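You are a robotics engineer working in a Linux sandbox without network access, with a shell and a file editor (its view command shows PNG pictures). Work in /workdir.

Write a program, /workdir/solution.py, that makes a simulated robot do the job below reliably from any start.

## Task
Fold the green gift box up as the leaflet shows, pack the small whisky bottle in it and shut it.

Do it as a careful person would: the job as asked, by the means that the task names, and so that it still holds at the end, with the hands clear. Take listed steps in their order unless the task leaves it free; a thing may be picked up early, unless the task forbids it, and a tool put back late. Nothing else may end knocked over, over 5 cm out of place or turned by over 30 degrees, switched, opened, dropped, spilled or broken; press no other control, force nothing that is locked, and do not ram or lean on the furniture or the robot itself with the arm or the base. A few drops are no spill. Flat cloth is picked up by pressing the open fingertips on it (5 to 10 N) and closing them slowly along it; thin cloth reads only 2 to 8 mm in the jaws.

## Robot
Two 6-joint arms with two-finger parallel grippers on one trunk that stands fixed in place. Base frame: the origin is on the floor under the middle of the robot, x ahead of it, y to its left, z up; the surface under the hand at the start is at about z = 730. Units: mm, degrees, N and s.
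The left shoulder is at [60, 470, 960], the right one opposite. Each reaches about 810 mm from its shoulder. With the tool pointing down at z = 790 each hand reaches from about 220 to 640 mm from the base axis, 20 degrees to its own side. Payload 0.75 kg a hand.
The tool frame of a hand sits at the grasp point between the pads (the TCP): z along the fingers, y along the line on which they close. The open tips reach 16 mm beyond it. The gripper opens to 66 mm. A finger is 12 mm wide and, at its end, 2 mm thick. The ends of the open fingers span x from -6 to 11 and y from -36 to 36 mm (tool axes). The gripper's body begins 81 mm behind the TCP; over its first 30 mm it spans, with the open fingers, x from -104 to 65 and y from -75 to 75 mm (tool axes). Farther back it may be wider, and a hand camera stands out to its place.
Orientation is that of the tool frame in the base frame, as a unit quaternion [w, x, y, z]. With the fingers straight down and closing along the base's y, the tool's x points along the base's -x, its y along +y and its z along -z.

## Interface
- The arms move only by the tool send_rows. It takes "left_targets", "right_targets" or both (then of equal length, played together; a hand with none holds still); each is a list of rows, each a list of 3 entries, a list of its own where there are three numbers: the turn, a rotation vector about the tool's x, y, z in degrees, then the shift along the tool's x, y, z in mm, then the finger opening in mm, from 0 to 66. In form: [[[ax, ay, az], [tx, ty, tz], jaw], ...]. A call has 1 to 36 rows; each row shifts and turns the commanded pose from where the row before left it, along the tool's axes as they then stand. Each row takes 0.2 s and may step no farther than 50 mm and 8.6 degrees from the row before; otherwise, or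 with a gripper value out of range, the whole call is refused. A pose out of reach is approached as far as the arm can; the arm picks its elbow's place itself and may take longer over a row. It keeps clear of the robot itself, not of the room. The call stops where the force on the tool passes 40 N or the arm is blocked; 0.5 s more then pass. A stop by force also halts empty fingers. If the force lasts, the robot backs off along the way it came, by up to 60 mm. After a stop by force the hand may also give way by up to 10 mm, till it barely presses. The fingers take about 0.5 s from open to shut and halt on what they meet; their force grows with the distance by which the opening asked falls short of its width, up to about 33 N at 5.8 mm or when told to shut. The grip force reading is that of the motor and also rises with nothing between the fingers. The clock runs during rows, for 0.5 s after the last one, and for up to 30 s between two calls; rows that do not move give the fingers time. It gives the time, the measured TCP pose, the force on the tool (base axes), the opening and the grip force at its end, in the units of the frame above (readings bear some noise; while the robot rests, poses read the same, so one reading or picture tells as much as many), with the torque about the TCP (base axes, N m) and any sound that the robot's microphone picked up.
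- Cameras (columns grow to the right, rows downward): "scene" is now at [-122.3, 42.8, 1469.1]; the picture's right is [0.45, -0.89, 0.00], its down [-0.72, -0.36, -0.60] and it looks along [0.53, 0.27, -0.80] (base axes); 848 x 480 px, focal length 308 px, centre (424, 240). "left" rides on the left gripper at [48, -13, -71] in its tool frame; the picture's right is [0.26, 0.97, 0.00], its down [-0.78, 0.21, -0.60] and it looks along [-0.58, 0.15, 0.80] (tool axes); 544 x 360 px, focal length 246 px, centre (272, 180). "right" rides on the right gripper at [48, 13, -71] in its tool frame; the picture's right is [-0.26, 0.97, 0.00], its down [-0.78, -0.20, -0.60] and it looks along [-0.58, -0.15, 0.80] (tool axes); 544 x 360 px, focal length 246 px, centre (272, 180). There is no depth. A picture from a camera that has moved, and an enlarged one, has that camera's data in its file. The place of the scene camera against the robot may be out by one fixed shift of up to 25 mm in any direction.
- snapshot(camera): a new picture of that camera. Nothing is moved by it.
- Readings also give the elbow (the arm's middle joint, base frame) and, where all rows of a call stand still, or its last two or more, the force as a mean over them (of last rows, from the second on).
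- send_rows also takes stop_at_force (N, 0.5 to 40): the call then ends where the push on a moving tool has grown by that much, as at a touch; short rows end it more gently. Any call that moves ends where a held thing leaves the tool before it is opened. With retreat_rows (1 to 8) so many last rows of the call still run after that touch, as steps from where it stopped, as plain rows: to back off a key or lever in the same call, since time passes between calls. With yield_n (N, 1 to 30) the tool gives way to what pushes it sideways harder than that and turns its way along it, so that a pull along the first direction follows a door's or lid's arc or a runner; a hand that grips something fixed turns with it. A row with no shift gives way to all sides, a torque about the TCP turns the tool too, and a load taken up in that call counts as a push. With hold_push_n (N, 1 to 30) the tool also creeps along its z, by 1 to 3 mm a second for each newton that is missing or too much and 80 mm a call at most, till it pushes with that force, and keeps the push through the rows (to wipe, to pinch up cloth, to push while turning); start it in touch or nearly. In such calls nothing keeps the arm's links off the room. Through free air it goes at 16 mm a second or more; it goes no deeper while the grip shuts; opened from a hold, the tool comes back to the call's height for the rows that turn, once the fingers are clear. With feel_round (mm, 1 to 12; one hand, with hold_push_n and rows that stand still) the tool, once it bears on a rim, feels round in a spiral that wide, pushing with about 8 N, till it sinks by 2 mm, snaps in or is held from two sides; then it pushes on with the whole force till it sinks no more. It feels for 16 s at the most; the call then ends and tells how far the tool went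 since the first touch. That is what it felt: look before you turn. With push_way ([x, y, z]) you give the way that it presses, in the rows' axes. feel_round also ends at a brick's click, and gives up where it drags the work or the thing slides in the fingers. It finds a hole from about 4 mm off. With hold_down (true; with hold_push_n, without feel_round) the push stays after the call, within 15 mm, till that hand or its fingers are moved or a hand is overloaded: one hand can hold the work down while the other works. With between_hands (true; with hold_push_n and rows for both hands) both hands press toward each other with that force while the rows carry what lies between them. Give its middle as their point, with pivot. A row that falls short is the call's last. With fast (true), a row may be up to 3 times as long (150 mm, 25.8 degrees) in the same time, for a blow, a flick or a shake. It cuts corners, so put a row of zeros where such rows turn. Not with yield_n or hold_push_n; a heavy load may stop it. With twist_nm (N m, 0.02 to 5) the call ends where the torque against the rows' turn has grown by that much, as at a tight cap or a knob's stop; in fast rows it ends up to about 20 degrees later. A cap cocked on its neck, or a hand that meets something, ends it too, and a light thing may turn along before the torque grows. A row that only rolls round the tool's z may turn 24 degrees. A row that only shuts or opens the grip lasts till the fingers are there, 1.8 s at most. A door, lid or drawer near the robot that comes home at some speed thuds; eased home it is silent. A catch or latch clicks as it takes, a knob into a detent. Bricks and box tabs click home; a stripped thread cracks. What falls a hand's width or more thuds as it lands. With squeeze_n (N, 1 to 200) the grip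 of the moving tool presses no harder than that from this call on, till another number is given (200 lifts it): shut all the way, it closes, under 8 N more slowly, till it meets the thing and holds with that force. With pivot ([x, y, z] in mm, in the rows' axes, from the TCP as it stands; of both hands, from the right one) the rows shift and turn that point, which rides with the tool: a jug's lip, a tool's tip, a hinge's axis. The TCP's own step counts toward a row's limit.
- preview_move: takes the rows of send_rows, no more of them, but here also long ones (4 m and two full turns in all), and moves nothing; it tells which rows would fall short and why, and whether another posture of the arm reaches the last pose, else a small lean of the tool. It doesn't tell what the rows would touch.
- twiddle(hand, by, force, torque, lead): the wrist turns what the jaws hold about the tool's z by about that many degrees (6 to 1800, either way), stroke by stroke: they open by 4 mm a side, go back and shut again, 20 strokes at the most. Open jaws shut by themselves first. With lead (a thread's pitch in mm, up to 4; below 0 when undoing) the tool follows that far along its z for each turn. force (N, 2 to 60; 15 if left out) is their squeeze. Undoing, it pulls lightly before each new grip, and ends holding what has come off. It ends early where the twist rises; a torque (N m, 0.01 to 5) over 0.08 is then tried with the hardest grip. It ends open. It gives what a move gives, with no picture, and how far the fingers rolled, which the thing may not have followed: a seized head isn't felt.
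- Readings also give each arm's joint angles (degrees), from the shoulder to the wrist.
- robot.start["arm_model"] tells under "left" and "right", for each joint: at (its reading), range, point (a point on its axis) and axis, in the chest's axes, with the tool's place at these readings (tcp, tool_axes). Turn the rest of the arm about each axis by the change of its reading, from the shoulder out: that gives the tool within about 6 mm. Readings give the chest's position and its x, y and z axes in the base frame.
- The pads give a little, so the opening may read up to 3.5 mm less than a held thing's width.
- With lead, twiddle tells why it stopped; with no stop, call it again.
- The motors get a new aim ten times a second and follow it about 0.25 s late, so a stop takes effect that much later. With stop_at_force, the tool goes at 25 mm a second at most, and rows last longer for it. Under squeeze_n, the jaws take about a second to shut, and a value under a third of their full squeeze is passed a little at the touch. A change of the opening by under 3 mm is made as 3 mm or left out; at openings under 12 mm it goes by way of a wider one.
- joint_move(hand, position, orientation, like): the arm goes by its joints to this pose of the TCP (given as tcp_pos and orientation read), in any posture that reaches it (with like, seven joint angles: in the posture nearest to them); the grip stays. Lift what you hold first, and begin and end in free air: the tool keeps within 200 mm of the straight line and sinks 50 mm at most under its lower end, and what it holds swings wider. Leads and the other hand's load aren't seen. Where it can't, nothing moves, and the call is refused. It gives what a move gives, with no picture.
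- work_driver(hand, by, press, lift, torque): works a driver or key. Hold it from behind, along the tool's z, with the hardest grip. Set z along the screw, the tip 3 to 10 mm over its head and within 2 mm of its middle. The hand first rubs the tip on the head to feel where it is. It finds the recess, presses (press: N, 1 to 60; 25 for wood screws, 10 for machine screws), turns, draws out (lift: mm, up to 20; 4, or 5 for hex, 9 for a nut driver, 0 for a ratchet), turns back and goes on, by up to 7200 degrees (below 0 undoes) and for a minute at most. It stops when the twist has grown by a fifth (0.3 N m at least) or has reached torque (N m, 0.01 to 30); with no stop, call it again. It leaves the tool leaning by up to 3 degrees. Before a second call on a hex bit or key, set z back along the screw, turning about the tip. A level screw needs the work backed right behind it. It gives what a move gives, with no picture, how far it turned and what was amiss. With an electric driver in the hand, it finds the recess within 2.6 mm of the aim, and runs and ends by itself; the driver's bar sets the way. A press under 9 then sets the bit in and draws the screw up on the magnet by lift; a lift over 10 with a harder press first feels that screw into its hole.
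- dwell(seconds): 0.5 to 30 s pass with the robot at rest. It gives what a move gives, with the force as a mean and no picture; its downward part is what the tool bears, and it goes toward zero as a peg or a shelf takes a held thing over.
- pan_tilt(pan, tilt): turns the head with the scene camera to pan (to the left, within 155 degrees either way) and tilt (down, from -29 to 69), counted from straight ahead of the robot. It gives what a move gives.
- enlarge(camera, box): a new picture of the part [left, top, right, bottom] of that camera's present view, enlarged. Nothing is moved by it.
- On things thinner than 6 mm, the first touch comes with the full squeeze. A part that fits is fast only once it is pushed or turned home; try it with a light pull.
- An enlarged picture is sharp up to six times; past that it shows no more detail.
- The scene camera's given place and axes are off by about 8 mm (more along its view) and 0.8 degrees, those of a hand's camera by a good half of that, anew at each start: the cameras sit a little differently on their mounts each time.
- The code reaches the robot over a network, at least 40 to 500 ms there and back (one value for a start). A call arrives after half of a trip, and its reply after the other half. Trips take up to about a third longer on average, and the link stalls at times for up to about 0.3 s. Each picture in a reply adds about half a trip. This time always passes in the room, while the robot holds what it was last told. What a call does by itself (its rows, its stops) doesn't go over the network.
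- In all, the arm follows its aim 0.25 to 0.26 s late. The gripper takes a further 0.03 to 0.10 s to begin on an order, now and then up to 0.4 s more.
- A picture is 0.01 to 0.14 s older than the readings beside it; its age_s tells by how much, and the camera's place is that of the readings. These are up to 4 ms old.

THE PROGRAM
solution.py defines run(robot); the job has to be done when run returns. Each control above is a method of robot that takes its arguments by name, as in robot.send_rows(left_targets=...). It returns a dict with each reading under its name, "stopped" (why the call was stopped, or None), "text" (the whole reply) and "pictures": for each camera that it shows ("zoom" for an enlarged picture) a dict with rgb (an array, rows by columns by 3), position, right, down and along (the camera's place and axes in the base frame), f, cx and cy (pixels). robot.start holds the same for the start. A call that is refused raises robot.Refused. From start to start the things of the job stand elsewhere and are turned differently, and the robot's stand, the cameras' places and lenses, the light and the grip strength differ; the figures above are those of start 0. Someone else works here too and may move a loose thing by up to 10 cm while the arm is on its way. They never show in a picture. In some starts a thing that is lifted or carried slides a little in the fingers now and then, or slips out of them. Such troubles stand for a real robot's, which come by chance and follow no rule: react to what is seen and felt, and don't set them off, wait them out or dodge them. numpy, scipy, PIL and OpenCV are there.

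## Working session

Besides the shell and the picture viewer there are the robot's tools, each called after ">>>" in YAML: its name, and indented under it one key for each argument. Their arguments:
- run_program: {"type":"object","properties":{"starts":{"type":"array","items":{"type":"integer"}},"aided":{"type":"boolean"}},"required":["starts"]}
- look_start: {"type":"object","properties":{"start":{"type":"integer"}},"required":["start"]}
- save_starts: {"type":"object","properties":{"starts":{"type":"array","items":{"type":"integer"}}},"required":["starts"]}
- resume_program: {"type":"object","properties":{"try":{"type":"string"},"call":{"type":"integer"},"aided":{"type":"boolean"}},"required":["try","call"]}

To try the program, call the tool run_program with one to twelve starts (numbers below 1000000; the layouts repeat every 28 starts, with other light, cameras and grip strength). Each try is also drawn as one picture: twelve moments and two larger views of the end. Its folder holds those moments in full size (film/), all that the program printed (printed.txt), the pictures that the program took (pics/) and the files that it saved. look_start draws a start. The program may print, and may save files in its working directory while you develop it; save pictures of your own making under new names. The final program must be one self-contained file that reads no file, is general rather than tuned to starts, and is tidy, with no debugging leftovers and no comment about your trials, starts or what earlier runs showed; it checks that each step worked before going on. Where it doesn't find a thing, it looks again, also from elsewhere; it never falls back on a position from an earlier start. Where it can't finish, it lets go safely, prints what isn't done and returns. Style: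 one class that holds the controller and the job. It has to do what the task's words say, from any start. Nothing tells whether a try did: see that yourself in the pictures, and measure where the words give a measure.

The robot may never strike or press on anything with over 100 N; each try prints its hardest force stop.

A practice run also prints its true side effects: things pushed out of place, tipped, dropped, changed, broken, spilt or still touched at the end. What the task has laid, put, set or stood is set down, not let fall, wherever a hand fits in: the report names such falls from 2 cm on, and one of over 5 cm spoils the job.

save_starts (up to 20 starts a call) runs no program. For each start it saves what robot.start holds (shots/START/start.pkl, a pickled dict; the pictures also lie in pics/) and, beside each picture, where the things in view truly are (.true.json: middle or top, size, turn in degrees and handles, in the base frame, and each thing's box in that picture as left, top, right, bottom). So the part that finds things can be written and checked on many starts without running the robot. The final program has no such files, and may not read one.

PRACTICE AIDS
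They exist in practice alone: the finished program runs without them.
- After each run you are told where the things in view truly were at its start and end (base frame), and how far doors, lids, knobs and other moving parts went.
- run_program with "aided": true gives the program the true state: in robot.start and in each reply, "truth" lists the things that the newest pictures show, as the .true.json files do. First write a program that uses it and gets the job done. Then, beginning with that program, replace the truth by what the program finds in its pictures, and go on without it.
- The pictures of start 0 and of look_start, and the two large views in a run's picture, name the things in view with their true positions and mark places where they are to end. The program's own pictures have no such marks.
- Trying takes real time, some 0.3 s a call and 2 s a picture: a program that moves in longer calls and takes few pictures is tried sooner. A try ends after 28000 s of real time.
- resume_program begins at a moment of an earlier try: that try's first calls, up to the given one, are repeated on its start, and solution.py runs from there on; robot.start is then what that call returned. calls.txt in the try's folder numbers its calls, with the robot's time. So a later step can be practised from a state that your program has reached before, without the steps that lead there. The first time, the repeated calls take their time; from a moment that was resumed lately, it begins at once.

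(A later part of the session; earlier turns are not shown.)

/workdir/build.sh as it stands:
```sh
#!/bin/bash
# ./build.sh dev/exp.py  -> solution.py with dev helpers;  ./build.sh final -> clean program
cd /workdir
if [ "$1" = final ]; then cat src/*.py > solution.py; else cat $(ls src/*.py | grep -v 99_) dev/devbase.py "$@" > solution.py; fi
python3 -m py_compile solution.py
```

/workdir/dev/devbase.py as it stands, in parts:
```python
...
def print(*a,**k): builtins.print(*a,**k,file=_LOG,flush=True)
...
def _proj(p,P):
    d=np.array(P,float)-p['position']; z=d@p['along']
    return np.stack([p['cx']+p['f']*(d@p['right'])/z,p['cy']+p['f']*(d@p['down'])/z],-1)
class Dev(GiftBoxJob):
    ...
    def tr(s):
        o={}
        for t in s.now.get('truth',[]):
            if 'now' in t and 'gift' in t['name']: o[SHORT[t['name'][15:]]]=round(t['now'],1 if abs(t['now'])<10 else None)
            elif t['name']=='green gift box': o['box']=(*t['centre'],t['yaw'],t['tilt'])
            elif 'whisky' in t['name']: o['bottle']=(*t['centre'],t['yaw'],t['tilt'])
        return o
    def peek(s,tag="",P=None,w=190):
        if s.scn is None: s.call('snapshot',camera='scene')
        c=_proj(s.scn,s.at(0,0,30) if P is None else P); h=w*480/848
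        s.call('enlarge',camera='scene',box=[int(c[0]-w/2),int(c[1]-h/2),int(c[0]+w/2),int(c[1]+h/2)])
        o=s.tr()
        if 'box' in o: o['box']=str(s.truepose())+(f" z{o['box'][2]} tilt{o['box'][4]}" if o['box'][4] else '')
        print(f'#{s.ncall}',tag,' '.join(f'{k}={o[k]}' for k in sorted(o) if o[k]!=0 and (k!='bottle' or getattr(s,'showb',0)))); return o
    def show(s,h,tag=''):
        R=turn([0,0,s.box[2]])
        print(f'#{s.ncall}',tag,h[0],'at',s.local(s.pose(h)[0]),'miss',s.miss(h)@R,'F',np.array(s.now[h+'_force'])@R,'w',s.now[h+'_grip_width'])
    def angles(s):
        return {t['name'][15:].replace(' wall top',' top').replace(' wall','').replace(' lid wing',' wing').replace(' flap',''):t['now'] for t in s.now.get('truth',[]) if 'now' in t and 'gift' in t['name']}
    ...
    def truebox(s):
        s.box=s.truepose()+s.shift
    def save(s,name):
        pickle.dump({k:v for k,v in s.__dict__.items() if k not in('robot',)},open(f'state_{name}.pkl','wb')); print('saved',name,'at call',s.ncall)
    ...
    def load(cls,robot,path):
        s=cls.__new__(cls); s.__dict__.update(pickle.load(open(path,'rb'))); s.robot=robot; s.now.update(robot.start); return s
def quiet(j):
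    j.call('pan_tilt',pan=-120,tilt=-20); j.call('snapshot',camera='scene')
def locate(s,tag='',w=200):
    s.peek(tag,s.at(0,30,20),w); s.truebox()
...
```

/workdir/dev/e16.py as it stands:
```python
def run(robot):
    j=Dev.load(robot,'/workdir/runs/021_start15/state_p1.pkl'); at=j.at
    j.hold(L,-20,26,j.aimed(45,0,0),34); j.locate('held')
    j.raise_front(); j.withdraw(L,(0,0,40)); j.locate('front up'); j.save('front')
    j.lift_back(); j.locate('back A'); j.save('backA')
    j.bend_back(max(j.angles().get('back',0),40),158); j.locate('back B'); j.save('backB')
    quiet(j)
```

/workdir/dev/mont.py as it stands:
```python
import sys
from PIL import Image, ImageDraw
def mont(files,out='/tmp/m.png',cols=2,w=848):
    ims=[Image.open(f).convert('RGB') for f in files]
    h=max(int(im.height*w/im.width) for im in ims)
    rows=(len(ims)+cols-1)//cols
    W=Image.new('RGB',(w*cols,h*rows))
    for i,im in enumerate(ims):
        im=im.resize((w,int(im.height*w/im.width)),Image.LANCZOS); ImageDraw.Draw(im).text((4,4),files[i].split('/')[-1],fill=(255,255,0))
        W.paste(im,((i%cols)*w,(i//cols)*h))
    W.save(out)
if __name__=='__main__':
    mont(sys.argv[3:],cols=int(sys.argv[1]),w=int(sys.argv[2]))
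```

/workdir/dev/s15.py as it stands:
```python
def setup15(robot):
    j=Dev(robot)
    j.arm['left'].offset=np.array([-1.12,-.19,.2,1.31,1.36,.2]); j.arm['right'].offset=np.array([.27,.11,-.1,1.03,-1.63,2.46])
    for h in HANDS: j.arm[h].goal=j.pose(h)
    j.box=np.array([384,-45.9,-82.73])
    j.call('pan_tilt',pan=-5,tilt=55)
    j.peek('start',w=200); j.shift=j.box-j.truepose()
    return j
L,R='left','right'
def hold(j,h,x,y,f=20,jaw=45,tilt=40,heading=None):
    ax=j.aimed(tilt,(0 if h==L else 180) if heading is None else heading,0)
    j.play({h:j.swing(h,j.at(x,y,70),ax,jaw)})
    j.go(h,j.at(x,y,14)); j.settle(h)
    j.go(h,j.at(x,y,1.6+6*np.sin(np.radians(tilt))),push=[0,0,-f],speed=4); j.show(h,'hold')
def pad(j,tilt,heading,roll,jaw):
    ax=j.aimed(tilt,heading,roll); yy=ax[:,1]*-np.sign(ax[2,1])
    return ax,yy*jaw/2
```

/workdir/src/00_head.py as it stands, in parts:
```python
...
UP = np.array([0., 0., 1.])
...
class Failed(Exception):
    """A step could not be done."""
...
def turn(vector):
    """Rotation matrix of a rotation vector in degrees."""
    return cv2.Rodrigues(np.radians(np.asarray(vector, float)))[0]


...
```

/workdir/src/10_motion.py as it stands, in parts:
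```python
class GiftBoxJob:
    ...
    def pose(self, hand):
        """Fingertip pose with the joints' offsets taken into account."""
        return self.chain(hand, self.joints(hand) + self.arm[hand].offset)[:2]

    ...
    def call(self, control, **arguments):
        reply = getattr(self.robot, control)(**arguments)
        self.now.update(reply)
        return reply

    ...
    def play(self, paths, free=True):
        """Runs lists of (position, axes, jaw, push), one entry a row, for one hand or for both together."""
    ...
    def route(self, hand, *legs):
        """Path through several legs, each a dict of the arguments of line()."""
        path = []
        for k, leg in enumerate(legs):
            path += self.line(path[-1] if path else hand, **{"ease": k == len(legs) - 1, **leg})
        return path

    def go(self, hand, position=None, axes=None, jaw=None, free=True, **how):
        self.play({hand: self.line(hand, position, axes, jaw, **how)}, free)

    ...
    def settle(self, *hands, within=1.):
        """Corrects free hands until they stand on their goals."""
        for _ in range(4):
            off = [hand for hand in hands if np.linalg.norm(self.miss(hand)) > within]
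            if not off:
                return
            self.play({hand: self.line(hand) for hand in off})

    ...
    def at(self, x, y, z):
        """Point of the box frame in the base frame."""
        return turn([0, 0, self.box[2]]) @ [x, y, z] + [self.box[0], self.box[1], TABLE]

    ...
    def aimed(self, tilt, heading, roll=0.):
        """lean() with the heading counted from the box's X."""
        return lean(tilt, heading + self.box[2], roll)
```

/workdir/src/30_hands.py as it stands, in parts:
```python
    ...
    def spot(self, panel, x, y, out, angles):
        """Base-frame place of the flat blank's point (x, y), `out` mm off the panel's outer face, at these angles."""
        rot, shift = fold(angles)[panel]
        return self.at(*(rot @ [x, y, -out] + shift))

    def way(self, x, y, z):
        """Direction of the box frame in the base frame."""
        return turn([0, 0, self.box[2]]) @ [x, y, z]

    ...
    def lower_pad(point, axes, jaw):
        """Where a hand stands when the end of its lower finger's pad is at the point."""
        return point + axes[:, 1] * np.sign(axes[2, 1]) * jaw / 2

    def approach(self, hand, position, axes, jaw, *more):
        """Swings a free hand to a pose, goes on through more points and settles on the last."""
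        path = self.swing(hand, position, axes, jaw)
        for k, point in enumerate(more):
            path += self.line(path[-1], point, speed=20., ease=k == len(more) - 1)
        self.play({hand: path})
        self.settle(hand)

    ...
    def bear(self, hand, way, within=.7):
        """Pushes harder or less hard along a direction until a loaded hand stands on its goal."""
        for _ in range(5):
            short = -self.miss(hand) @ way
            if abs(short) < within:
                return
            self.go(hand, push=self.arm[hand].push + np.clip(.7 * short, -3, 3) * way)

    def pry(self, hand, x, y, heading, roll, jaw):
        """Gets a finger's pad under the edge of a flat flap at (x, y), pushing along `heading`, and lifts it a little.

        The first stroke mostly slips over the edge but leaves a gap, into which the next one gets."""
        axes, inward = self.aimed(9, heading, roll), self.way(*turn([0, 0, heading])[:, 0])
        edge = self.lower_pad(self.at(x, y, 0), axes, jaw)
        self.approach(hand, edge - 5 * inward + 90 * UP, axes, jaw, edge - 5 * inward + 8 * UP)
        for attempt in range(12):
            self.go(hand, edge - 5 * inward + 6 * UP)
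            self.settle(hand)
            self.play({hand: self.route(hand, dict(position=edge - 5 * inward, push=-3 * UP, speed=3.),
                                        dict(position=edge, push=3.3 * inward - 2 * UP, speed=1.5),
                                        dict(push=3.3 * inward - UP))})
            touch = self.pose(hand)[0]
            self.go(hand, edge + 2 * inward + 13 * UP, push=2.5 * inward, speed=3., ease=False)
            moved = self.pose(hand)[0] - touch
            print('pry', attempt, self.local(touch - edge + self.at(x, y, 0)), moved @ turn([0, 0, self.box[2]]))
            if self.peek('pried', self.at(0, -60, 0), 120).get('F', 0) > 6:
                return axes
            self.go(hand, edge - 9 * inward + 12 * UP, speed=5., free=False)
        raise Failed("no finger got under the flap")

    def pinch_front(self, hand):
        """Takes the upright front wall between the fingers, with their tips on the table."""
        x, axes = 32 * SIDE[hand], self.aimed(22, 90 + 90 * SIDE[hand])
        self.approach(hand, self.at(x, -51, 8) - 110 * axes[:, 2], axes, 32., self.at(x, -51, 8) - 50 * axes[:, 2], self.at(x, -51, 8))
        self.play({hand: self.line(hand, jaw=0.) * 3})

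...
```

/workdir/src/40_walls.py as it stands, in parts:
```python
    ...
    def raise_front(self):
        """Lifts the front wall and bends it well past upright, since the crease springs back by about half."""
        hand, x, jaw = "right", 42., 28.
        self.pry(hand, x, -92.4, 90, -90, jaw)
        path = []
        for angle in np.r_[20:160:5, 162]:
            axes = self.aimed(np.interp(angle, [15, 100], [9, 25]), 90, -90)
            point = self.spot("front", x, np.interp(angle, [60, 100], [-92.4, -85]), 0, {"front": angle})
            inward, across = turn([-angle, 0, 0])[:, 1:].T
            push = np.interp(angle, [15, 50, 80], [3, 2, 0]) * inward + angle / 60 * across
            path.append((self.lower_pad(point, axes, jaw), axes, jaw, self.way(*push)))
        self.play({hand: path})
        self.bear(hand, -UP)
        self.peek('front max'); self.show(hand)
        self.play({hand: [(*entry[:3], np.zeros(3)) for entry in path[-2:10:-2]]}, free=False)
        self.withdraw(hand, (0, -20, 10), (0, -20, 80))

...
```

```bash
cd /workdir && cat dev/e7.py dev/e8.py; for r in 012 013 014; do echo == $r; tail -n 30 runs/${r}_start15/log.txt | tr -s ' ' | cut -c1-130; done
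```

```text
def run(robot):
    j=setup15(robot); at=j.at; L,R='left','right'
    j.go(L,at(-30,0,120),j.aimed(35,0,0),jaw=60)
    j.go(L,at(-30,0,15)); j.settle(L)
    j.go(L,at(-30,0,5.5),push=[0,0,-14],speed=4); j.show(L,'hold')
    o=j.peek('held'); j.box+=np.array([o['box'][0]-382,o['box'][1]+50,o['box'][3]+83])*.8
    Rb=turn([0,0,j.box[2]]); tilt=20
    jaw=50; ax=j.aimed(tilt,180,90); yy=ax[:,1]*np.sign(-ax[:,1]@Rb[:,0]); off=yy*(jaw/2)
    lift=1.6*np.sin(np.radians(tilt))
    P=lambda x,z: at(x,-22,z+lift)+off
    E=lambda: j.local(j.pose(R)[0]-off)
    j.go(R,P(171,50),ax,jaw=jaw)
    for f in(1.5,2,3,3):
        j.go(R,P(172,6)); j.settle(R)
        j.go(R,P(171,0),push=[0,0,-1.5],speed=3); print('== f',f,'pad edge',E())
        j.go(R,P(167,0),push=Rb@[-f-1,0,-1.2],speed=1.5); j.peek(str(E()),at(150,0,0))
        for z,dn in((0,.6),(0,0),(.7,0),(1.4,0),(2.1,0),(2.8,0),(3.5,0),(4.5,0),(6,0),(8,0),(11,0),(15,0)):
            j.go(R,P(167,z),push=Rb@[-f,0,-dn],speed=1.5); o=j.peek(str(E()),at(150,0,0))
            H=np.radians(o['oR']*86+o['tR']*44+o['iR']*39)
            if E()[2]-H>.9 and z>0: break
        if H>9: break
        j.go(R,P(172,E()[2]),speed=5,free=False); j.peek('released',at(150,0,0))
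    j.save('a')
def run(robot):
    j=Dev.load(robot,'/workdir/runs/011_start15/state_a.pkl'); at=j.at; L,R='left','right'
    Rb=turn([0,0,j.box[2]])
    def put(x,z,tilt,jaw,**k):
        ax=j.aimed(tilt,180,90); yy=ax[:,1]*np.sign(-ax[:,1]@Rb[:,0]); off=yy*(jaw/2)
        j.go(R,at(x,-22,z)+off,ax,jaw=jaw,free=False,**k); return j.local(j.pose(R)[0]-off)
    pk=lambda t:j.peek(t,at(110,0,20),200)
    for x,z,t in((162,15,22),(156,16,30),(145,20,45),(130,25,60),(120,30,60)):
        e=put(x,z,t,50,speed=3); pk(str(e)); j.show(R)
    e=put(185,30,60,60,speed=10); pk('rel '+str(e))
    j.call('dwell',seconds=5); pk('5s')
    j.go(R,at(200,-10,60),j.aimed(45,180,0),jaw=0)
    pk('x')
    j.save('b')
== 012
#65 start box=(383.0, -51.0, 731.0, -84.0, 0) iR=4.7 oR=6.6 tR=5.2
#67 [160.5 -21.7 24.6] box=(383.0, -51.0, 731.0, -84.0, 0) iR=0.7 tR=0.6
#67 r at [135.9 -21.7 41.8] miss [ 0.5 0.3 -0.4] F [-1.3 0.4 2.8] w 60.2
#69 [149.5 -23.3 33.6] box=(383.0, -51.0, 731.0, -84.0, 0) iR=0.7 tR=0.6
#69 r at [130.2 -23.3 56.5] miss [-0.5 -1.3 -1.4] F [-0.7 2. 2.2] w 60.2
#71 [139.1 -24.4 40. ] box=(383.0, -51.0, 731.0, -84.0, 0) iR=0.7 tR=0.6
#71 r at [124.1 -24.4 66. ] miss [-0.9 -2.4 -2. ] F [-0.2 0.5 2.3] w 60.2
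#73 rel [183.1 -24.6 45. ] box=(383.0, -51.0, 731.0, -84.0, 0) iR=0.7 tR=0.6
#75 5s box=(383.0, -51.0, 731.0, -84.0, 0) iR=0.7 tR=0.6
#77 x box=(383.0, -51.0, 731.0, -84.0, 0) iR=0.7 tR=0.6
saved b at call 77
== 013
#66 [166.4 -21.7 12.5] box=(383.0, -51.0, 731.0, -84.0, 0) iR=4.7 oR=4.7 tR=5.2
#66 r at [143.2 -21.7 21.9] miss [ 4.4 0.3 -2.5] F [ 1.5 -1. 3.2] w 50.6
#68 [158.7 -20.9 14.5] box=(383.0, -51.0, 731.0, -84.0, 0) iR=6.7 oR=9.6 tR=7.3
#68 r at [137.1 -20.9 27. ] miss [ 2.7 1.1 -1.5] F [0.2 1.7 2.7] w 50.2
#70 [148.1 -22.5 17.3] box=(383.0, -51.0, 731.0, -84.0, 0) iR=8.4 oR=12 tR=9.1
#70 r at [130.4 -22.5 35. ] miss [ 3.1 -0.5 -2.7] F [2. 0.7 2.7] w 50.2
#72 [130.8 -24.6 21.8] box=(383.0, -51.0, 731.0, -84.0, 0) iR=3.6 oR=23 tR=5.2
#72 r at [118.3 -24.6 43.4] miss [ 0.8 -2.6 -3.2] F [ 2.4 -4.8 4.2] w 50.2
#74 [122.1 -23.3 29.3] box=(383.0, -51.0, 731.0, -84.0, 0) iR=2.2 oR=36 tR=3.8
#74 r at [109.6 -23.3 50.9] miss [ 2.1 -1.3 -0.7] F [ 2. -0.1 -3.8] w 50.2
#76 rel [180. -25.8 31.8] box=(383.0, -51.0, 731.0, -84.0, 0) iR=1.4 oR=15 tR=1.3
#78 5s box=(383.0, -51.0, 731.0, -84.0, 0) iR=1.4 oR=15 tR=1.3
#80 x box=(383.0, -51.0, 731.0, -84.0, 0) iR=1.4 oR=15 tR=1.3
saved b at call 80
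== 014
```

```bash
cd /workdir && cat > dev/e17.py <<'E'
def run(robot):
    j=Dev.load(robot,'/workdir/runs/021_start15/state_p1.pkl'); at=j.at
    j.hold(L,-10,26,j.aimed(45,0,0),34,force=26); j.locate('held'); j.save('h')
    jaw=28; first=True
    def F():
        c=_proj(j.scn,at(0,-60,0)); j.call('enlarge',camera='scene',box=[int(c[0]-50),int(c[1]-28),int(c[0]+50),int(c[1]+28)]); return j.angles().get('front',-9)
    for tilt,f in((10,3),(10,3),(10,3),(15,3),(15,3),(15,3),(10,5),(10,5)):
        out=[]
        ax=j.aimed(tilt,90,-90); inw=j.way(0,1,0); e=j.lower_pad(at(42,-92.4,0),ax,jaw)
        if first: j.approach(R,e-5*inw+90*UP,ax,jaw,e-5*inw+8*UP); first=False
        j.go(R,e-5*inw+6*UP,ax); j.settle(R)
        j.play({R:j.route(R,dict(position=e-5*inw,push=-2*UP,speed=3),dict(position=e,push=f*inw-1.2*UP,speed=1.5),dict(push=f*inw-.6*UP))}); p0=j.pose(R)[0]
        for z in (0,1,2,3,4,5,6,7,8,10,12,14,17,20):
            j.go(R,e+z*UP+(41.4-np.sqrt(41.4**2-z*z))*inw,push=f*inw,speed=3,ease=False); a0=j.angles().get('front',-9); a=F() if z in(3,8) else a0; p1=j.pose(R)[0]
            out.append(f'{z}:{p1[2]-p0[2]:.1f}/{41.4*np.sin(np.radians(a0)):.1f}'+(f'*{41.4*np.sin(np.radians(a)):.1f}' if z in(3,8) else ''))
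            if (p1-p0)@inw>4+z*z/80: break
        print(tilt,f,f'{(p0-e)@inw:.1f}',*out)
        j.go(R,e-10*inw+9*UP,speed=5,free=False); j.locate()
        if j.angles().get('front',0)>3: 
            j.play({R:j.route(R,dict(position=e-10*inw+25*UP),dict(position=e+8*inw+25*UP),dict(position=e+8*inw+2*UP,push=[0,0,-2],speed=4),dict(position=e+8*inw+25*UP,speed=6),dict(position=e-10*inw+25*UP))},free=False)
    quiet(j)
E
./build.sh dev/s15.py dev/e17.py && python3 dev/dry.py runs/021_start15/state_p1.pkl
```

```text
call 66 {'plate right': 8}
call 83 {'plate right': 5}
call 86 {'plate right': 8}
call 103 {'plate right': 5}
call 106 {'plate right': 8}
call 123 {'plate right': 5}
dry ok: calls 166 time 142
```

>>> resume_program:
  try: "021_start15"
  call: 20
  aided: true

```text
start 15: the program ran to its end; ended at 271 s after 180 calls; force stops 0; side effects: gift box is still touched; picture: runs/024_start15/film.png
truly, at the start (base frame, mm): green gift box middle [382.0, -50.0, 731.0], turned -83.0 degrees; small whisky bottle middle [469.0, 257.0, 796.0], turned 32.0 degrees; green gift box inside top [386.0, -50.0, 732.0], turned -83.0 degrees; green gift box front wall middle [311.0, -58.0, 731.0], turned to 0.0 degrees (shut 90.0, open 0.0); green gift box right front ear middle [324.0, -158.0, 731.0], turned to -0.0 degrees (shut 90.0, open 0.0); green gift box right outer wall middle [394.0, -152.0, 731.0], turned to -0.0 degrees (shut 90.0, open 0.0); green gift box right wall top middle [397.0, -175.0, 731.0], turned to 0.0 degrees (shut 90.0, open 0.0); green gift box left inner wall middle [366.0, 97.0, 731.0], turned to 0.0 degrees (shut 90.0, open 0.0); green gift box right inner wall middle [399.0, -197.0, 731.0], turned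 to 0.0 degrees (shut 90.0, open 0.0); green gift box back wall middle [454.0, -42.0, 731.0], turned to -0.0 degrees (shut 90.0, open 0.0); green gift box left wall top middle [368.0, 74.0, 731.0], turned to 0.0 degrees (shut 90.0, open 0.0); green gift box left front ear middle [301.0, 41.0, 731.0], turned to -0.0 degrees (shut 90.0, open 0.0); green gift box right back ear middle [464.0, -142.0, 731.0], turned to 0.0 degrees (shut 90.0, open 0.0); green gift box left outer wall middle [371.0, 51.0, 731.0], turned to -0.0 degrees (shut 90.0, open 0.0); end post middle [496.0, 405.0, 753.0], turned 90.0 degrees; green gift box left back ear middle [441.0, 57.0, 731.0], turned to 0.0 degrees (shut 90.0, open 0.0)
truly, at the end (base frame, mm): green gift box middle [382.0, -16.0, 731.0], turned -86.0 degrees; small whisky bottle middle [469.0, 257.0, 796.0], turned 32.0 degrees; green gift box back wall middle [454.0, -11.0, 731.0], turned to 0.0 degrees (shut 90.0, open 0.0); green gift box front wall middle [311.0, -21.0, 735.0], turned to 10.8 degrees (shut 90.0, open 0.0); green gift box right front ear middle [319.0, -121.0, 735.0], turned to -0.0 degrees (shut 90.0, open 0.0); green gift box left outer wall middle [375.0, 86.0, 731.0], turned to 0.1 degrees (shut 90.0, open 0.0); green gift box left back ear middle [445.0, 89.0, 731.0], turned to 0.1 degrees (shut 90.0, open 0.0); green gift box left wall top middle [373.0, 109.0, 731.0], turned to 0.1 degrees (shut 90.0, open 0.0); green gift box right outer wall middle [389.0, -118.0, 731.0], turned to 0.0 degrees (shut 90.0, open 0.0); green gift box lid middle [525.0, -6.0, 731.0], turned to -0.0 degrees (shut 90.0, open 0.0); green gift box left front ear middle [305.0, 78.0, 735.0], turned to 0.0 degrees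 (shut 90.0, open 0.0); green gift box left inner wall middle [371.0, 132.0, 731.0], turned to -0.0 degrees (shut 90.0, open 0.0); green gift box right wall top middle [391.0, -141.0, 731.0], turned to 0.0 degrees (shut 90.0, open 0.0); green gift box right back ear middle [460.0, -111.0, 731.0], turned to 0.0 degrees (shut 90.0, open 0.0); green gift box left lid wing middle [521.0, 82.0, 731.0], turned to 0.0 degrees (shut 90.0, open 0.0); green gift box right inner wall middle [393.0, -164.0, 731.0], turned to 0.0 degrees (shut 90.0, open 0.0)
truly, parts that move: green gift box front wall turns from 90 (shut) to 0 (open) degrees: 0 at the start, 0 to 43.3 on the way, 10.8 at the end; green gift box right front ear turns from 90 (shut) to 0 (open) degrees: -0 at the start, -0 to -0 on the way, -0 at the end; green gift box right outer wall turns from 90 (shut) to 0 (open) degrees: -0 at the start, -0 to -0 on the way, 0 at the end; green gift box right wall top turns from 90 (shut) to 0 (open) degrees: 0 at the start, 0 to 0 on the way, 0 at the end; green gift box left inner wall turns from 90 (shut) to 0 (open) degrees: 0 at the start, 0 to 0 on the way, -0 at the end; green gift box right inner wall turns from 90 (shut) to 0 (open) degrees: 0 at the start, 0 to 0 on the way, 0 at the end; green gift box back wall turns from 90 (shut) to 0 (open) degrees: -0 at the start, -0 to -0 on the way, 0 at the end; green gift box left wall top turns from 90 (shut) to 0 (open) degrees: 0 at the start, 0 to 0.1 on the way, 0.1 at the end
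```

```bash
cd /workdir && ./ll 300
```

```text
#27 held F=0.1 box=[379.1 -16.1 -86.4] tL=0.1
saved h at call 27
10 3 -0.2 0:0.0/0.1 1:-0.1/0.1 2:-0.1/0.1 3:0.3/0.8*0.8 4:1.5/1.7 5:2.2/2.5 6:3.0/3.4 7:8.9/0.6
#46 F=0.8 box=[379.5 -16.3 -86.3] tL=0.1
10 3 -0.4 0:-0.1/0.6 1:0.2/0.9 2:0.2/0.9 3:0.2/0.9*0.9 4:0.3/0.9 5:1.3/1.9 6:3.0/3.6 7:3.5/4.2 8:4.5/5.3*5.3 10:6.3/7.0 12:8.3/8.9 14:11.0/11.6 17:13.0/13.5 20:16.0/16.4
#66 F=6.4 box=[380. -16.4 -86.3] tL=0.1
10 3 0.3 0:-0.0/3.8 1:-0.0/3.8 2:-0.0/3.8 3:0.7/4.7*4.8 4:1.0/5.0 5:2.6/6.4 6:3.5/7.3 7:4.7/8.6 8:5.7/9.7*9.7 10:7.9/11.5 12:10.1/13.8 14:11.4/15.3 17:13.8/17.7 20:17.4/21.1
#90 F=11 box=[380.1 -16.4 -86.2] tL=0.1
15 3 1.3 0:0.0/5.8 1:1.3/7.5 2:2.1/8.2 3:2.8/8.7*8.7 4:3.6/9.5 5:4.5/10.5 6:5.3/11.2 7:6.2/12.2 8:6.8/13.0*13.3 10:8.5/14.4 12:10.3/16.3 14:12.8/18.7 17:14.9/20.3 20:17.3/22.1
#115 F=13 box=[380.6 -16.4 -86.2] tL=0.1
15 3 1.7 0:0.3/7.3 1:2.1/9.2 2:3.4/10.5 3:3.9/11.0*11.0 4:4.3/11.4 5:4.4/11.6 6:5.4/12.5 7:6.3/13.4 8:7.7/14.8*15.4 10:9.3/16.4 12:10.8/17.7 14:13.0/19.5 17:15.0/21.3 20:17.6/23.6
#137 F=15 box=[380.8 -16.4 -86.2] tL=0.1
15 3 1.8 0:0.0/7.8 1:1.0/8.8 2:3.2/12.8 3:3.7/13.2*13.3 4:5.3/14.8 5:6.7/16.2 6:8.0/17.4 7:8.7/18.0 8:9.1/18.5*18.5 10:11.4/20.7
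#156 F=15 box=[381. -16.4 -86.2] tL=0.1
10 5 2.2 0:0.0/7.8 1:1.1/8.9 2:2.4/10.3 3:4.0/11.6*11.6 4:4.4/12.0 5:5.9/13.8 6:6.2/14.0 7:7.6/15.4 8:7.9/15.7*15.7 10:9.3/17.0 12:12.7/20.1 14:14.6/21.9 17:17.8/25.1 20:20.9/28.4
#177 F=19 box=[381.5 -16.3 -86. ] tL=0.1
10 5 1.9 0:-0.1/7.3 1:0.3/7.7 2:1.4/8.7 3:1.8/9.4*9.4 4:3.9/11.3 5:5.3/12.7 6:6.1/13.5 7:8.7/15.8 8:9.4/16.8*16.8 10:10.8/17.9 12:13.8/20.8 14:16.1/23.2 17:18.5/25.6
#197 F=16 box=[382. -16.1 -85.8] ebL=0.1 oL=0.1 tL=0.1
```

```bash
cd /workdir
cat > dev/e18.py <<'E'
def run(robot):
    j=Dev.load(robot,'/workdir/runs/024_start15/state_h.pkl'); at=j.at
    jaw=28; first=True
    j.peek('',at(0,-60,0),100)
    for tilt,f,v in((10,3,.4),(10,4.5,.4),(16,3,.4),(16,4.5,.4),(10,4.5,.9),(10,6,.9),(16,6,.4)):
        out=[]
        for k in range(6):
            ax=j.aimed(tilt,90,-90); inw=j.way(0,1,0); e=j.lower_pad(at(22,-92.4,0),ax,jaw)
            if first: j.approach(R,e-5*inw+90*UP,ax,jaw,e-5*inw+8*UP); first=False
            j.go(R,e-5*inw+5*UP,ax); j.settle(R,within=1.5)
            j.play({R:j.route(R,dict(position=e-5*inw,push=-2*UP,speed=3),dict(position=e,push=f*inw-1.2*UP,speed=1.5),dict(push=f*inw-.6*UP))}); p0=j.pose(R)[0]; a0=j.angles()['front']
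            j.go(R,e+10*UP+.6*inw,push=f*inw,speed=v,ease=False); a=j.angles()['front']; p1=j.pose(R)[0]
            out.append(f'{a0:.1f}>{a:.1f}({(p1-p0)@inw:.0f},{p1[2]-p0[2]:.0f})')
            j.go(R,e-10*inw+9*UP,speed=5,free=False)
            if a>3: j.play({R:j.route(R,dict(position=e-10*inw+14*UP),dict(position=e+8*inw+14*UP),dict(position=e+8*inw+2*UP,push=[0,0,-2],speed=4),dict(position=e+8*inw+14*UP,speed=6),dict(position=e-10*inw+14*UP))},free=False)
            j.truebox()
        print(tilt,f,v,*out,j.box)
    quiet(j)
E
./build.sh dev/s15.py dev/e18.py
```

```text
(no output)
```

>>> resume_program:
  try: "024_start15"
  call: 27
  aided: true

```text
start 15: the program ran to its end; ended at 623 s after 243 calls; force stops 0; side effects: gift box is still touched; picture: runs/025_start15/film.png
truly, at the start (base frame, mm): green gift box middle [382.0, -50.0, 731.0], turned -83.0 degrees; small whisky bottle middle [469.0, 257.0, 796.0], turned 32.0 degrees; green gift box inside top [386.0, -50.0, 732.0], turned -83.0 degrees; green gift box front wall middle [311.0, -58.0, 731.0], turned to 0.0 degrees (shut 90.0, open 0.0); green gift box right front ear middle [324.0, -158.0, 731.0], turned to -0.0 degrees (shut 90.0, open 0.0); green gift box right outer wall middle [394.0, -152.0, 731.0], turned to -0.0 degrees (shut 90.0, open 0.0); green gift box right wall top middle [397.0, -175.0, 731.0], turned to 0.0 degrees (shut 90.0, open 0.0); green gift box left inner wall middle [366.0, 97.0, 731.0], turned to 0.0 degrees (shut 90.0, open 0.0); green gift box right inner wall middle [399.0, -197.0, 731.0], turned to 0.0 degrees (shut 90.0, open 0.0); green gift box back wall middle [454.0, -42.0, 731.0], turned to -0.0 degrees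 (shut 90.0, open 0.0); green gift box left wall top middle [368.0, 74.0, 731.0], turned to 0.0 degrees (shut 90.0, open 0.0); green gift box left front ear middle [301.0, 41.0, 731.0], turned to -0.0 degrees (shut 90.0, open 0.0); green gift box right back ear middle [464.0, -142.0, 731.0], turned to 0.0 degrees (shut 90.0, open 0.0); green gift box left outer wall middle [371.0, 51.0, 731.0], turned to -0.0 degrees (shut 90.0, open 0.0); end post middle [496.0, 405.0, 753.0], turned 90.0 degrees; green gift box left back ear middle [441.0, 57.0, 731.0], turned to 0.0 degrees (shut 90.0, open 0.0)
truly, at the end (base frame, mm): green gift box middle [400.0, -11.0, 731.0], turned -76.0 degrees; small whisky bottle middle [469.0, 257.0, 796.0], turned 32.0 degrees; green gift box inside top [404.0, -10.0, 732.0], turned -76.0 degrees; green gift box front wall middle [331.0, -29.0, 731.0], turned to 0.0 degrees (shut 90.0, open 0.0); green gift box back wall middle [470.0, 6.0, 731.0], turned to 0.1 degrees (shut 90.0, open 0.0); green gift box left outer wall middle [375.0, 88.0, 731.0], turned to 0.3 degrees (shut 90.0, open 0.0); green gift box right front ear middle [356.0, -125.0, 731.0], turned to 0.0 degrees (shut 90.0, open 0.0); green gift box left back ear middle [444.0, 103.0, 731.0], turned to 0.2 degrees (shut 90.0, open 0.0); green gift box left wall top middle [370.0, 110.0, 731.0], turned to 0.1 degrees (shut 90.0, open 0.0); green gift box left front ear middle [308.0, 69.0, 731.0], turned to 0.1 degrees (shut 90.0, open 0.0); green gift box lid middle [539.0, 23.0, 731.0], turned to -0.1 degrees (shut 90.0, open 0.0); green gift box right outer wall middle [425.0, -110.0, 731.0], turned to 0.1 degrees (shut 90.0, open 0.0); green gift box left inner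 wall middle [364.0, 132.0, 731.0], turned to -0.0 degrees (shut 90.0, open 0.0); green gift box right back ear middle [493.0, -91.0, 731.0], turned to 0.2 degrees (shut 90.0, open 0.0); green gift box right wall top middle [430.0, -133.0, 731.0], turned to -0.1 degrees (shut 90.0, open 0.0); green gift box left lid wing middle [520.0, 109.0, 731.0], turned to 0.0 degrees (shut 90.0, open 0.0)
truly, parts that move: green gift box front wall turns from 90 (shut) to 0 (open) degrees: 0 at the start, 0 to 11.4 on the way, 0 at the end; green gift box right front ear turns from 90 (shut) to 0 (open) degrees: -0 at the start, -0 to 0.1 on the way, 0 at the end; green gift box right outer wall turns from 90 (shut) to 0 (open) degrees: -0 at the start, -0 to 0.1 on the way, 0.1 at the end; green gift box right wall top turns from 90 (shut) to 0 (open) degrees: 0 at the start, -0.1 to 0 on the way, -0.1 at the end; green gift box left inner wall turns from 90 (shut) to 0 (open) degrees: 0 at the start, 0 to 0 on the way, -0 at the end; green gift box right inner wall turns from 90 (shut) to 0 (open) degrees: 0 at the start, 0 to 0 on the way, -0 at the end; green gift box back wall turns from 90 (shut) to 0 (open) degrees: -0 at the start, -0 to 0.1 on the way, 0.1 at the end; green gift box left wall top turns from 90 (shut) to 0 (open) degrees: 0 at the start, 0 to 0.1 on the way, 0.1 at the end
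```

```bash
cd /workdir && ./ll 300
```

```text
#28 F=0.1 box=[379.1 -16.1 -86.4] tL=0.1
10 3 0.4 0.0>7.1(0,5) 0.4>0.7(11,9) 0.7>8.3(1,5) 0.0>1.2(12,10) 1.2>8.3(1,5) 0.1>1.0(10,9) [381.6 -12.1 -85.4]
10 4.5 0.4 0.9>9.0(1,6) 0.1>8.4(0,6) 0.1>0.6(19,11) 0.6>9.2(1,6) 0.0>7.2(0,5) 0.3>9.0(0,6) [383.3 -12.2 -85. ]
16 3 0.4 0.0>1.1(13,12) 1.1>11.4(1,7) 0.0>0.7(14,11) 0.7>8.9(1,6) 0.0>1.0(14,12) 1.0>10.7(1,7) [383.9 -12. -84.9]
16 4.5 0.4 0.0>8.6(2,7) 0.0>10.4(1,8) 0.0>0.0(18,14) 0.0>0.5(17,12) 0.4>0.0(17,13) 0.0>10.3(1,9) [385.5 -11.5 -84.1]
10 4.5 0.9 0.0>0.1(3,8) 0.1>8.8(1,6) 0.1>7.9(1,5) 0.1>0.2(18,12) 0.2>8.8(1,6) 0.1>7.2(0,5) [387.9 -11. -83.1]
10 6 0.9 0.1>0.0(23,11) 0.1>7.1(0,5) 0.0>6.0(3,6) 0.1>0.0(25,12) 0.1>6.7(2,6) 0.1>6.7(0,4) [395. -9. -79.]
16 6 0.4 0.0>0.5(19,13) 0.0>0.0(19,15) 0.0>8.1(1,7) 0.0>0.0(18,15) 0.0>9.9(1,9) 0.0>0.0(19,16) [401.6 -7.1 -75.1]
```

```bash
cd /workdir
python3 - <<'E'
s=open('src/30_hands.py').read()
a=s.index("    def pry("); b=s.index("    def pinch_front(")
s=s[:a]+'''    def pry(self, hand, x, jaw):
        """Lifts the flat front wall's edge by the friction of one finger's pad.

        A stroke that slips over the edge leaves a small gap, which helps the next one."""
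        axes, inward = self.aimed(10, 90, -90), self.way(0, 1, 0)
        edge = self.lower_pad(self.at(x, -92.4, 0), axes, jaw)
        self.approach(hand, edge - 5 * inward + 90 * UP, axes, jaw, edge - 5 * inward + 8 * UP)
        for attempt in range(12):
            self.go(hand, edge - 5 * inward + 5 * UP)
            self.settle(hand, within=1.5)
            self.play({hand: self.route(hand, dict(position=edge - 5 * inward, push=-2 * UP, speed=3.),
                                        dict(position=edge, push=4 * inward - 1.2 * UP, speed=1.5),
                                        dict(push=4 * inward - .6 * UP))})
            touch = self.pose(hand)[0]
            for ahead, height, speed in (.6, 10, .5), (4, 20, .7):
                self.go(hand, edge + ahead * inward + height * UP, push=4 * inward, speed=speed, ease=False)
                print('pry', attempt, (self.pose(hand)[0] - touch) @ turn([0, 0, self.box[2]]), self.tr().get('F'))
                if (self.pose(hand)[0] - touch) @ inward > ahead + 4:
                    break
            else:
                return
            self.go(hand, edge - 10 * inward + 12 * UP, speed=5., free=False)
        raise Failed("no finger got under the front wall")

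'''+s[b:]
open('src/30_hands.py','w').write(s)
s=open('src/40_walls.py').read()
a=s.index("        self.pry(hand, x, -92.4"); b=s.index("        self.bear(hand, -UP)")
s=s[:a]+'''        self.pry(hand, x, jaw)
        path = []
        for angle in np.r_[26:60:2, 60:160:5, 162]:
            axes = self.aimed(np.interp(angle, [26, 55], [10, 28]), 90, -90)
            point = self.spot("front", x, -51 - np.interp(angle, [26, 50, 70], [41.4, 36, 34]), 0, {"front": angle})
            inward, across = turn([-angle, 0, 0])[:, 1:].T
            push = np.interp(angle, [26, 45, 70], [4, 2, 0]) * inward + angle / 55 * across
            path.append((self.lower_pad(point, axes, jaw), axes, jaw, self.way(*push)))
        for k in range(0,len(path),9): self.play({hand: path[k:k+9]}); self.show(hand, self.tr().get('F'))
'''+s[b:]
s=s.replace("path[-2:10:-2]","path[-2:18:-2]").replace('"right", 42., 28.','"right", 30., 28.')
open('src/40_walls.py','w').write(s)
E
sed -i 's/j.hold(L,-20,26,j.aimed(45,0,0),34)/j.hold(L,-16,28,j.aimed(45,0,0),34,force=26)/' dev/e16.py
./build.sh dev/s15.py dev/e16.py && python3 dev/dry.py runs/021_start15/state_p1.pkl
```

```text
dry ok: calls 66 time 111
```

>>> resume_program:
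  try: "021_start15"
  call: 20
  aided: true

```text
start 15: the program ran to its end; ended at 215 s after 92 calls; force stops 0; side effects: gift box left inner is still touched; picture: runs/026_start15/film.png
truly, at the start (base frame, mm): green gift box middle [382.0, -50.0, 731.0], turned -83.0 degrees; small whisky bottle middle [469.0, 257.0, 796.0], turned 32.0 degrees; green gift box inside top [386.0, -50.0, 732.0], turned -83.0 degrees; green gift box front wall middle [311.0, -58.0, 731.0], turned to 0.0 degrees (shut 90.0, open 0.0); green gift box right front ear middle [324.0, -158.0, 731.0], turned to -0.0 degrees (shut 90.0, open 0.0); green gift box right outer wall middle [394.0, -152.0, 731.0], turned to -0.0 degrees (shut 90.0, open 0.0); green gift box right wall top middle [397.0, -175.0, 731.0], turned to 0.0 degrees (shut 90.0, open 0.0); green gift box left inner wall middle [366.0, 97.0, 731.0], turned to 0.0 degrees (shut 90.0, open 0.0); green gift box right inner wall middle [399.0, -197.0, 731.0], turned to 0.0 degrees (shut 90.0, open 0.0); green gift box back wall middle [454.0, -42.0, 731.0], turned to -0.0 degrees (shut 90.0, open 0.0); green gift box left wall top middle [368.0, 74.0, 731.0], turned to 0.0 degrees (shut 90.0, open 0.0); green gift box left front ear middle [301.0, 41.0, 731.0], turned to -0.0 degrees (shut 90.0, open 0.0); green gift box right back ear middle [464.0, -142.0, 731.0], turned to 0.0 degrees (shut 90.0, open 0.0); green gift box left outer wall middle [371.0, 51.0, 731.0], turned to -0.0 degrees (shut 90.0, open 0.0); end post middle [496.0, 405.0, 753.0], turned 90.0 degrees; green gift box left back ear middle [441.0, 57.0, 731.0], turned to 0.0 degrees (shut 90.0, open 0.0)
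truly, at the end (base frame, mm): green gift box middle [386.0, -21.0, 731.0], turned -85.0 degrees; small whisky bottle middle [469.0, 257.0, 796.0], turned 32.0 degrees; green gift box inside top [390.0, -21.0, 732.0], turned -85.0 degrees; green gift box left inner wall middle [373.0, 126.0, 731.0], turned to 0.5 degrees (shut 90.0, open 0.0); green gift box left wall top middle [375.0, 104.0, 731.0], turned to -0.2 degrees (shut 90.0, open 0.0); green gift box left outer wall middle [377.0, 81.0, 731.0], turned to -0.5 degrees (shut 90.0, open 0.0); green gift box left front ear middle [314.0, 69.0, 751.0], turned to -36.5 degrees (shut 90.0, open 0.0); green gift box left back ear middle [447.0, 85.0, 732.0], turned to 1.2 degrees (shut 90.0, open 0.0); green gift box left lid wing middle [523.0, 79.0, 731.0], turned to 0.2 degrees (shut 90.0, open 0.0); green gift box front wall middle [335.0, -25.0, 752.0], turned to 91.2 degrees (shut 90.0, open 0.0); green gift box back wall middle [458.0, -15.0, 731.0], turned to -0.2 degrees (shut 90.0, open 0.0); green gift box lid middle [528.0, -9.0, 731.0], turned to 0.1 degrees (shut 90.0, open 0.0); green gift box right inner wall middle [399.0, -168.0, 731.0], turned to 0.0 degrees (shut 90.0, open 0.0); green gift box right front ear middle [331.0, -122.0, 751.0], turned to -36.5 degrees (shut 90.0, open 0.0); green gift box right wall top middle [397.0, -146.0, 731.0], turned to 0.0 degrees (shut 90.0, open 0.0); green gift box right outer wall middle [395.0, -123.0, 731.0], turned to 0.3 degrees (shut 90.0, open 0.0)
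truly, parts that move: green gift box front wall turns from 90 (shut) to 0 (open) degrees: 0 at the start, 0 to 161.3 on the way, 91.2 at the end; green gift box right front ear turns from 90 (shut) to 0 (open) degrees: -0 at the start, -72.5 to -0 on the way, -36.5 at the end; green gift box right outer wall turns from 90 (shut) to 0 (open) degrees: -0 at the start, -0 to 0.3 on the way, 0.3 at the end; green gift box right wall top turns from 90 (shut) to 0 (open) degrees: 0 at the start, 0 to 0 on the way, 0 at the end; green gift box left inner wall turns from 90 (shut) to 0 (open) degrees: 0 at the start, 0 to 3.1 on the way, 0.5 at the end; green gift box right inner wall turns from 90 (shut) to 0 (open) degrees: 0 at the start, 0 to 0 on the way, 0 at the end; green gift box back wall turns from 90 (shut) to 0 (open) degrees: -0 at the start, -0.2 to 0.3 on the way, -0.2 at the end; green gift box left wall top turns from 90 (shut) to 0 (open) degrees: 0 at the start, -0.2 to 3.1 on the way, -0.2 at the end
```

```bash
cd /workdir && ./ll 300
```

```text
#27 held F=0.1 box=[379.1 -16.3 -86.3] tL=0.1
pry 0 [ 4.7 16.6 11. ] 1.1
pry 1 [0. 0.5 5.1] 8.4
pry 1 [ 0.2 3. 15.4] 23
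#41 29 r at [ 30.9 -72.2 24.5] miss [ 0.9 -5.7 -5.7] F [-6.6 -1.2 -4.5] w 28.8
#42 50 r at [ 28.6 -61.2 34.5] miss [-1.4 -4.4 -2.8] F [-1.1 -3.8 -3.1] w 28.5
#43 98 r at [ 28.3 -32.2 42.1] miss [-1.7 -1.6 1.7] F [ 5.5 -5.5 4.2] w 28.2
#44 142 r at [ 27.8 -11.3 28.3] miss [-2.2 -1.7 3.3] F [ 7.6 -7.8 7.1] w 28.2
#45 149 r at [28. -9.1 24.7] miss [-2. -2.6 6.1] F [ 9. -9.1 14.1] w 28.2
#49 front max F=161 box=[381.5 -16.8 -85.6] ebL=0.1 efL=-72 efR=-72 tL=0.1
#49 r at [28.3 -6.2 19. ] miss [-1.7 0.4 0.3] F [ 2.3 -1.5 9.4] w 27.5
#56 front up box=[383.5 -19.5 -85.6] ebL=0.1 efL=-37 efR=-37 tL=0.1
saved front at call 56
#59 pinched F=90 box=[384.7 -20.7 -85.6] ebL=0.3 efL=-36 efR=-37 oL=0.5 tL=0.1
#59 l at [-30.6 -50.3 8.5] miss [1.4 0.7 0.5] F [6.3 4. 0.2] w 0.6
#61 lift 20 F=88 box=[383. -16.5 -85.1] z742.0 tilt3 ebL=0.3 ebR=0.1 efL=-36 efR=-37 oL=0.5 oR=0.1 tL=0.1
#61 l at [-34.6 -52. 22.1] miss [-2.6 -1. -5.9] F [ 5.2 2.3 -4. ] w 0.6
#63 lift 40 F=82 box=[384.2 -17.5 -85.1] z763.0 tilt8 ebL=0.3 ebR=0.1 efL=-36 efR=-37 oL=0.5 oR=0.1 tL=0.1
#63 l at [-33.4 -50.8 46.9] miss [-1.4 0.2 -1.1] F [ 0.6 -0.5 -4.2] w 0.6
#65 lift 60 F=78 box=[382.4 -19.2 -85.6] z779.0 tilt12 ebL=0.3 ebR=0.1 efL=-36 efR=-37 oL=0.5 oR=0.1 tL=0.1
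#65 l at [-32.1 -51.8 66.4] miss [-0.1 -0.8 -1.6] F [-0.9 0.5 -4.4] w 0.6
saved lifted at call 65
#71 ready F=78 box=[382.3 -19.2 -85.7] z779.0 tilt12 ebR=0.1 efL=-36 efR=-37 oL=0.5 oR=0.1 tL=0.1 wR=0.1
#73 under F=78 box=[381.6 -19.1 -85.8] z779.0 tilt12 ebR=0.1 efL=-36 oL=0.5 oR=0.1 tL=0.1 wR=0.1
#73 r at [ 70.3 113.8 16.4] miss [ 2.6 2. -0. ] F [ 3.5 -6.5 2.6] w 34.2
#78 let go B=0.3 F=91 box=[385.4 -20.9 -85.2] z736.0 tilt3 ebL=0.3 ebR=0.1 efR=-36 lid=0.3 oL=1.2 oR=0.1 wL=0.2 wR=0.4
#83 held B=0.3 box=[385.6 -20.6 -85. ] z737.0 tilt3 ebL=1.4 ebR=0.1 efL=-36 iL=0.9 lid=0.3 oL=1.3 oR=0.1 tL=0.9 wR=0.5
#85 lift B=0.3 box=[385.4 -19.5 -85.1] z748.0 tilt8 ebL=1.9 ebR=0.1 efL=-36 iL=3.1 lid=0.3 oL=2.1 tL=3.1 wR=0.6
#85 r at [ 74.3 101.5 37.3] miss [ 3.8 2.3 -2.8] F [-0.1 0.3 -3.1] w 34.2
#87 lift B=-0.2 box=[385.7 -20.9 -85.1] ebL=1.2 ebR=0.5 efL=-36 efR=-36 iL=0.6 lid=0.2 oL=-0.5 oR=0.3 tL=-0.2 wR=0.6
#87 r at [74.8 81.3 55.9] miss [ 2.3 1.9 -0.1] F [-2.6 7.5 -4.4] w 34.2
#89 lift B=-0.2 box=[385.7 -21. -85.1] ebL=1.2 ebR=0.5 efL=-36 efR=-36 iL=0.6 lid=0.2 oL=-0.5 oR=0.3 tL=-0.2 wR=0.6
#89 r at [77.7 57.2 63.7] miss [ 2.6 1.7 -0. ] F [-2.4 6.5 -4.9] w 34.2
#91 lift B=-0.2 F=91 box=[385.8 -20.9 -85.1] ebL=1.2 ebR=0.5 efL=-36 efR=-36 iL=0.6 oL=-0.5 oR=0.3 tL=-0.2 wR=0.6
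#91 r at [80.7 32.7 62.7] miss [2.4 2. 0.9] F [-2.4 6.2 -4.5] w 34.2
#95 back A B=-0.2 F=91 box=[385.8 -20.9 -85.1] ebL=1.2 efL=-36 efR=-36 iL=0.6 lid=0.1 oL=-0.5 oR=0.3 tL=-0.2 wL=0.2
saved backA at call 95
#102 bend B=-0.2 box=[385.8 -21. -85. ] ebL=1.2 ebR=0.5 efL=-36 efR=-36 iL=0.6 lid=0.1 oL=-0.5 oR=0.3 tL=-0.2 wR=0.6
#102 r at [70.3 69.7 49. ] miss [ 0.3 -1. -2. ] F [-2.9 7.6 -3.8] w 0.0
#104 bend B=-0.2 F=91 box=[385.9 -20.9 -85.1] ebL=1.2 ebR=0.5 efL=-36 efR=-36 iL=0.6 oL=-0.5 oR=0.3 tL=-0.2 wR=0.6
#104 r at [69.9 24.3 46.5] miss [-0.1 -0.5 -0.7] F [-1.8 6.2 -4.3] w 0.0
#106 bend B=-0.2 F=91 box=[385.9 -20.9 -85.1] ebL=1.2 ebR=0.5 efL=-36 efR=-36 iL=0.6 oL=-0.5 oR=0.3 tL=-0.2 wR=0.6
#106 r at [69.4 5.5 27.6] miss [-0.6 2.3 3.5] F [-0.4 2.7 1.1] w 0.0
#110 back B B=-0.2 F=91 box=[385.9 -20.9 -85.1] ebL=1.2 efL=-36 efR=-36 iL=0.6 lid=0.1 oL=-0.5 oR=0.3 tL=-0.2 wL=0.2
saved backB at call 110
```

```bash
cd /workdir && ls runs/026_start15/pics | grep png; rm -f /tmp/m.png; python3 dev/mont.py 2 760 $(ls runs/026_start15/pics/*zoom.png | sed -n '3,4p;8,11p')
```

```text
028_zoom.png
037_zoom.png
067_zoom.png
077_zoom.png
081_zoom.png
083_zoom.png
085_zoom.png
088_zoom.png
095_zoom.png
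097_zoom.png
103_zoom.png
110_zoom.png
112_zoom.png
114_zoom.png
116_zoom.png
119_zoom.png
124_zoom.png
132_zoom.png
134_zoom.png
136_zoom.png
141_zoom.png
143_scene.png
```

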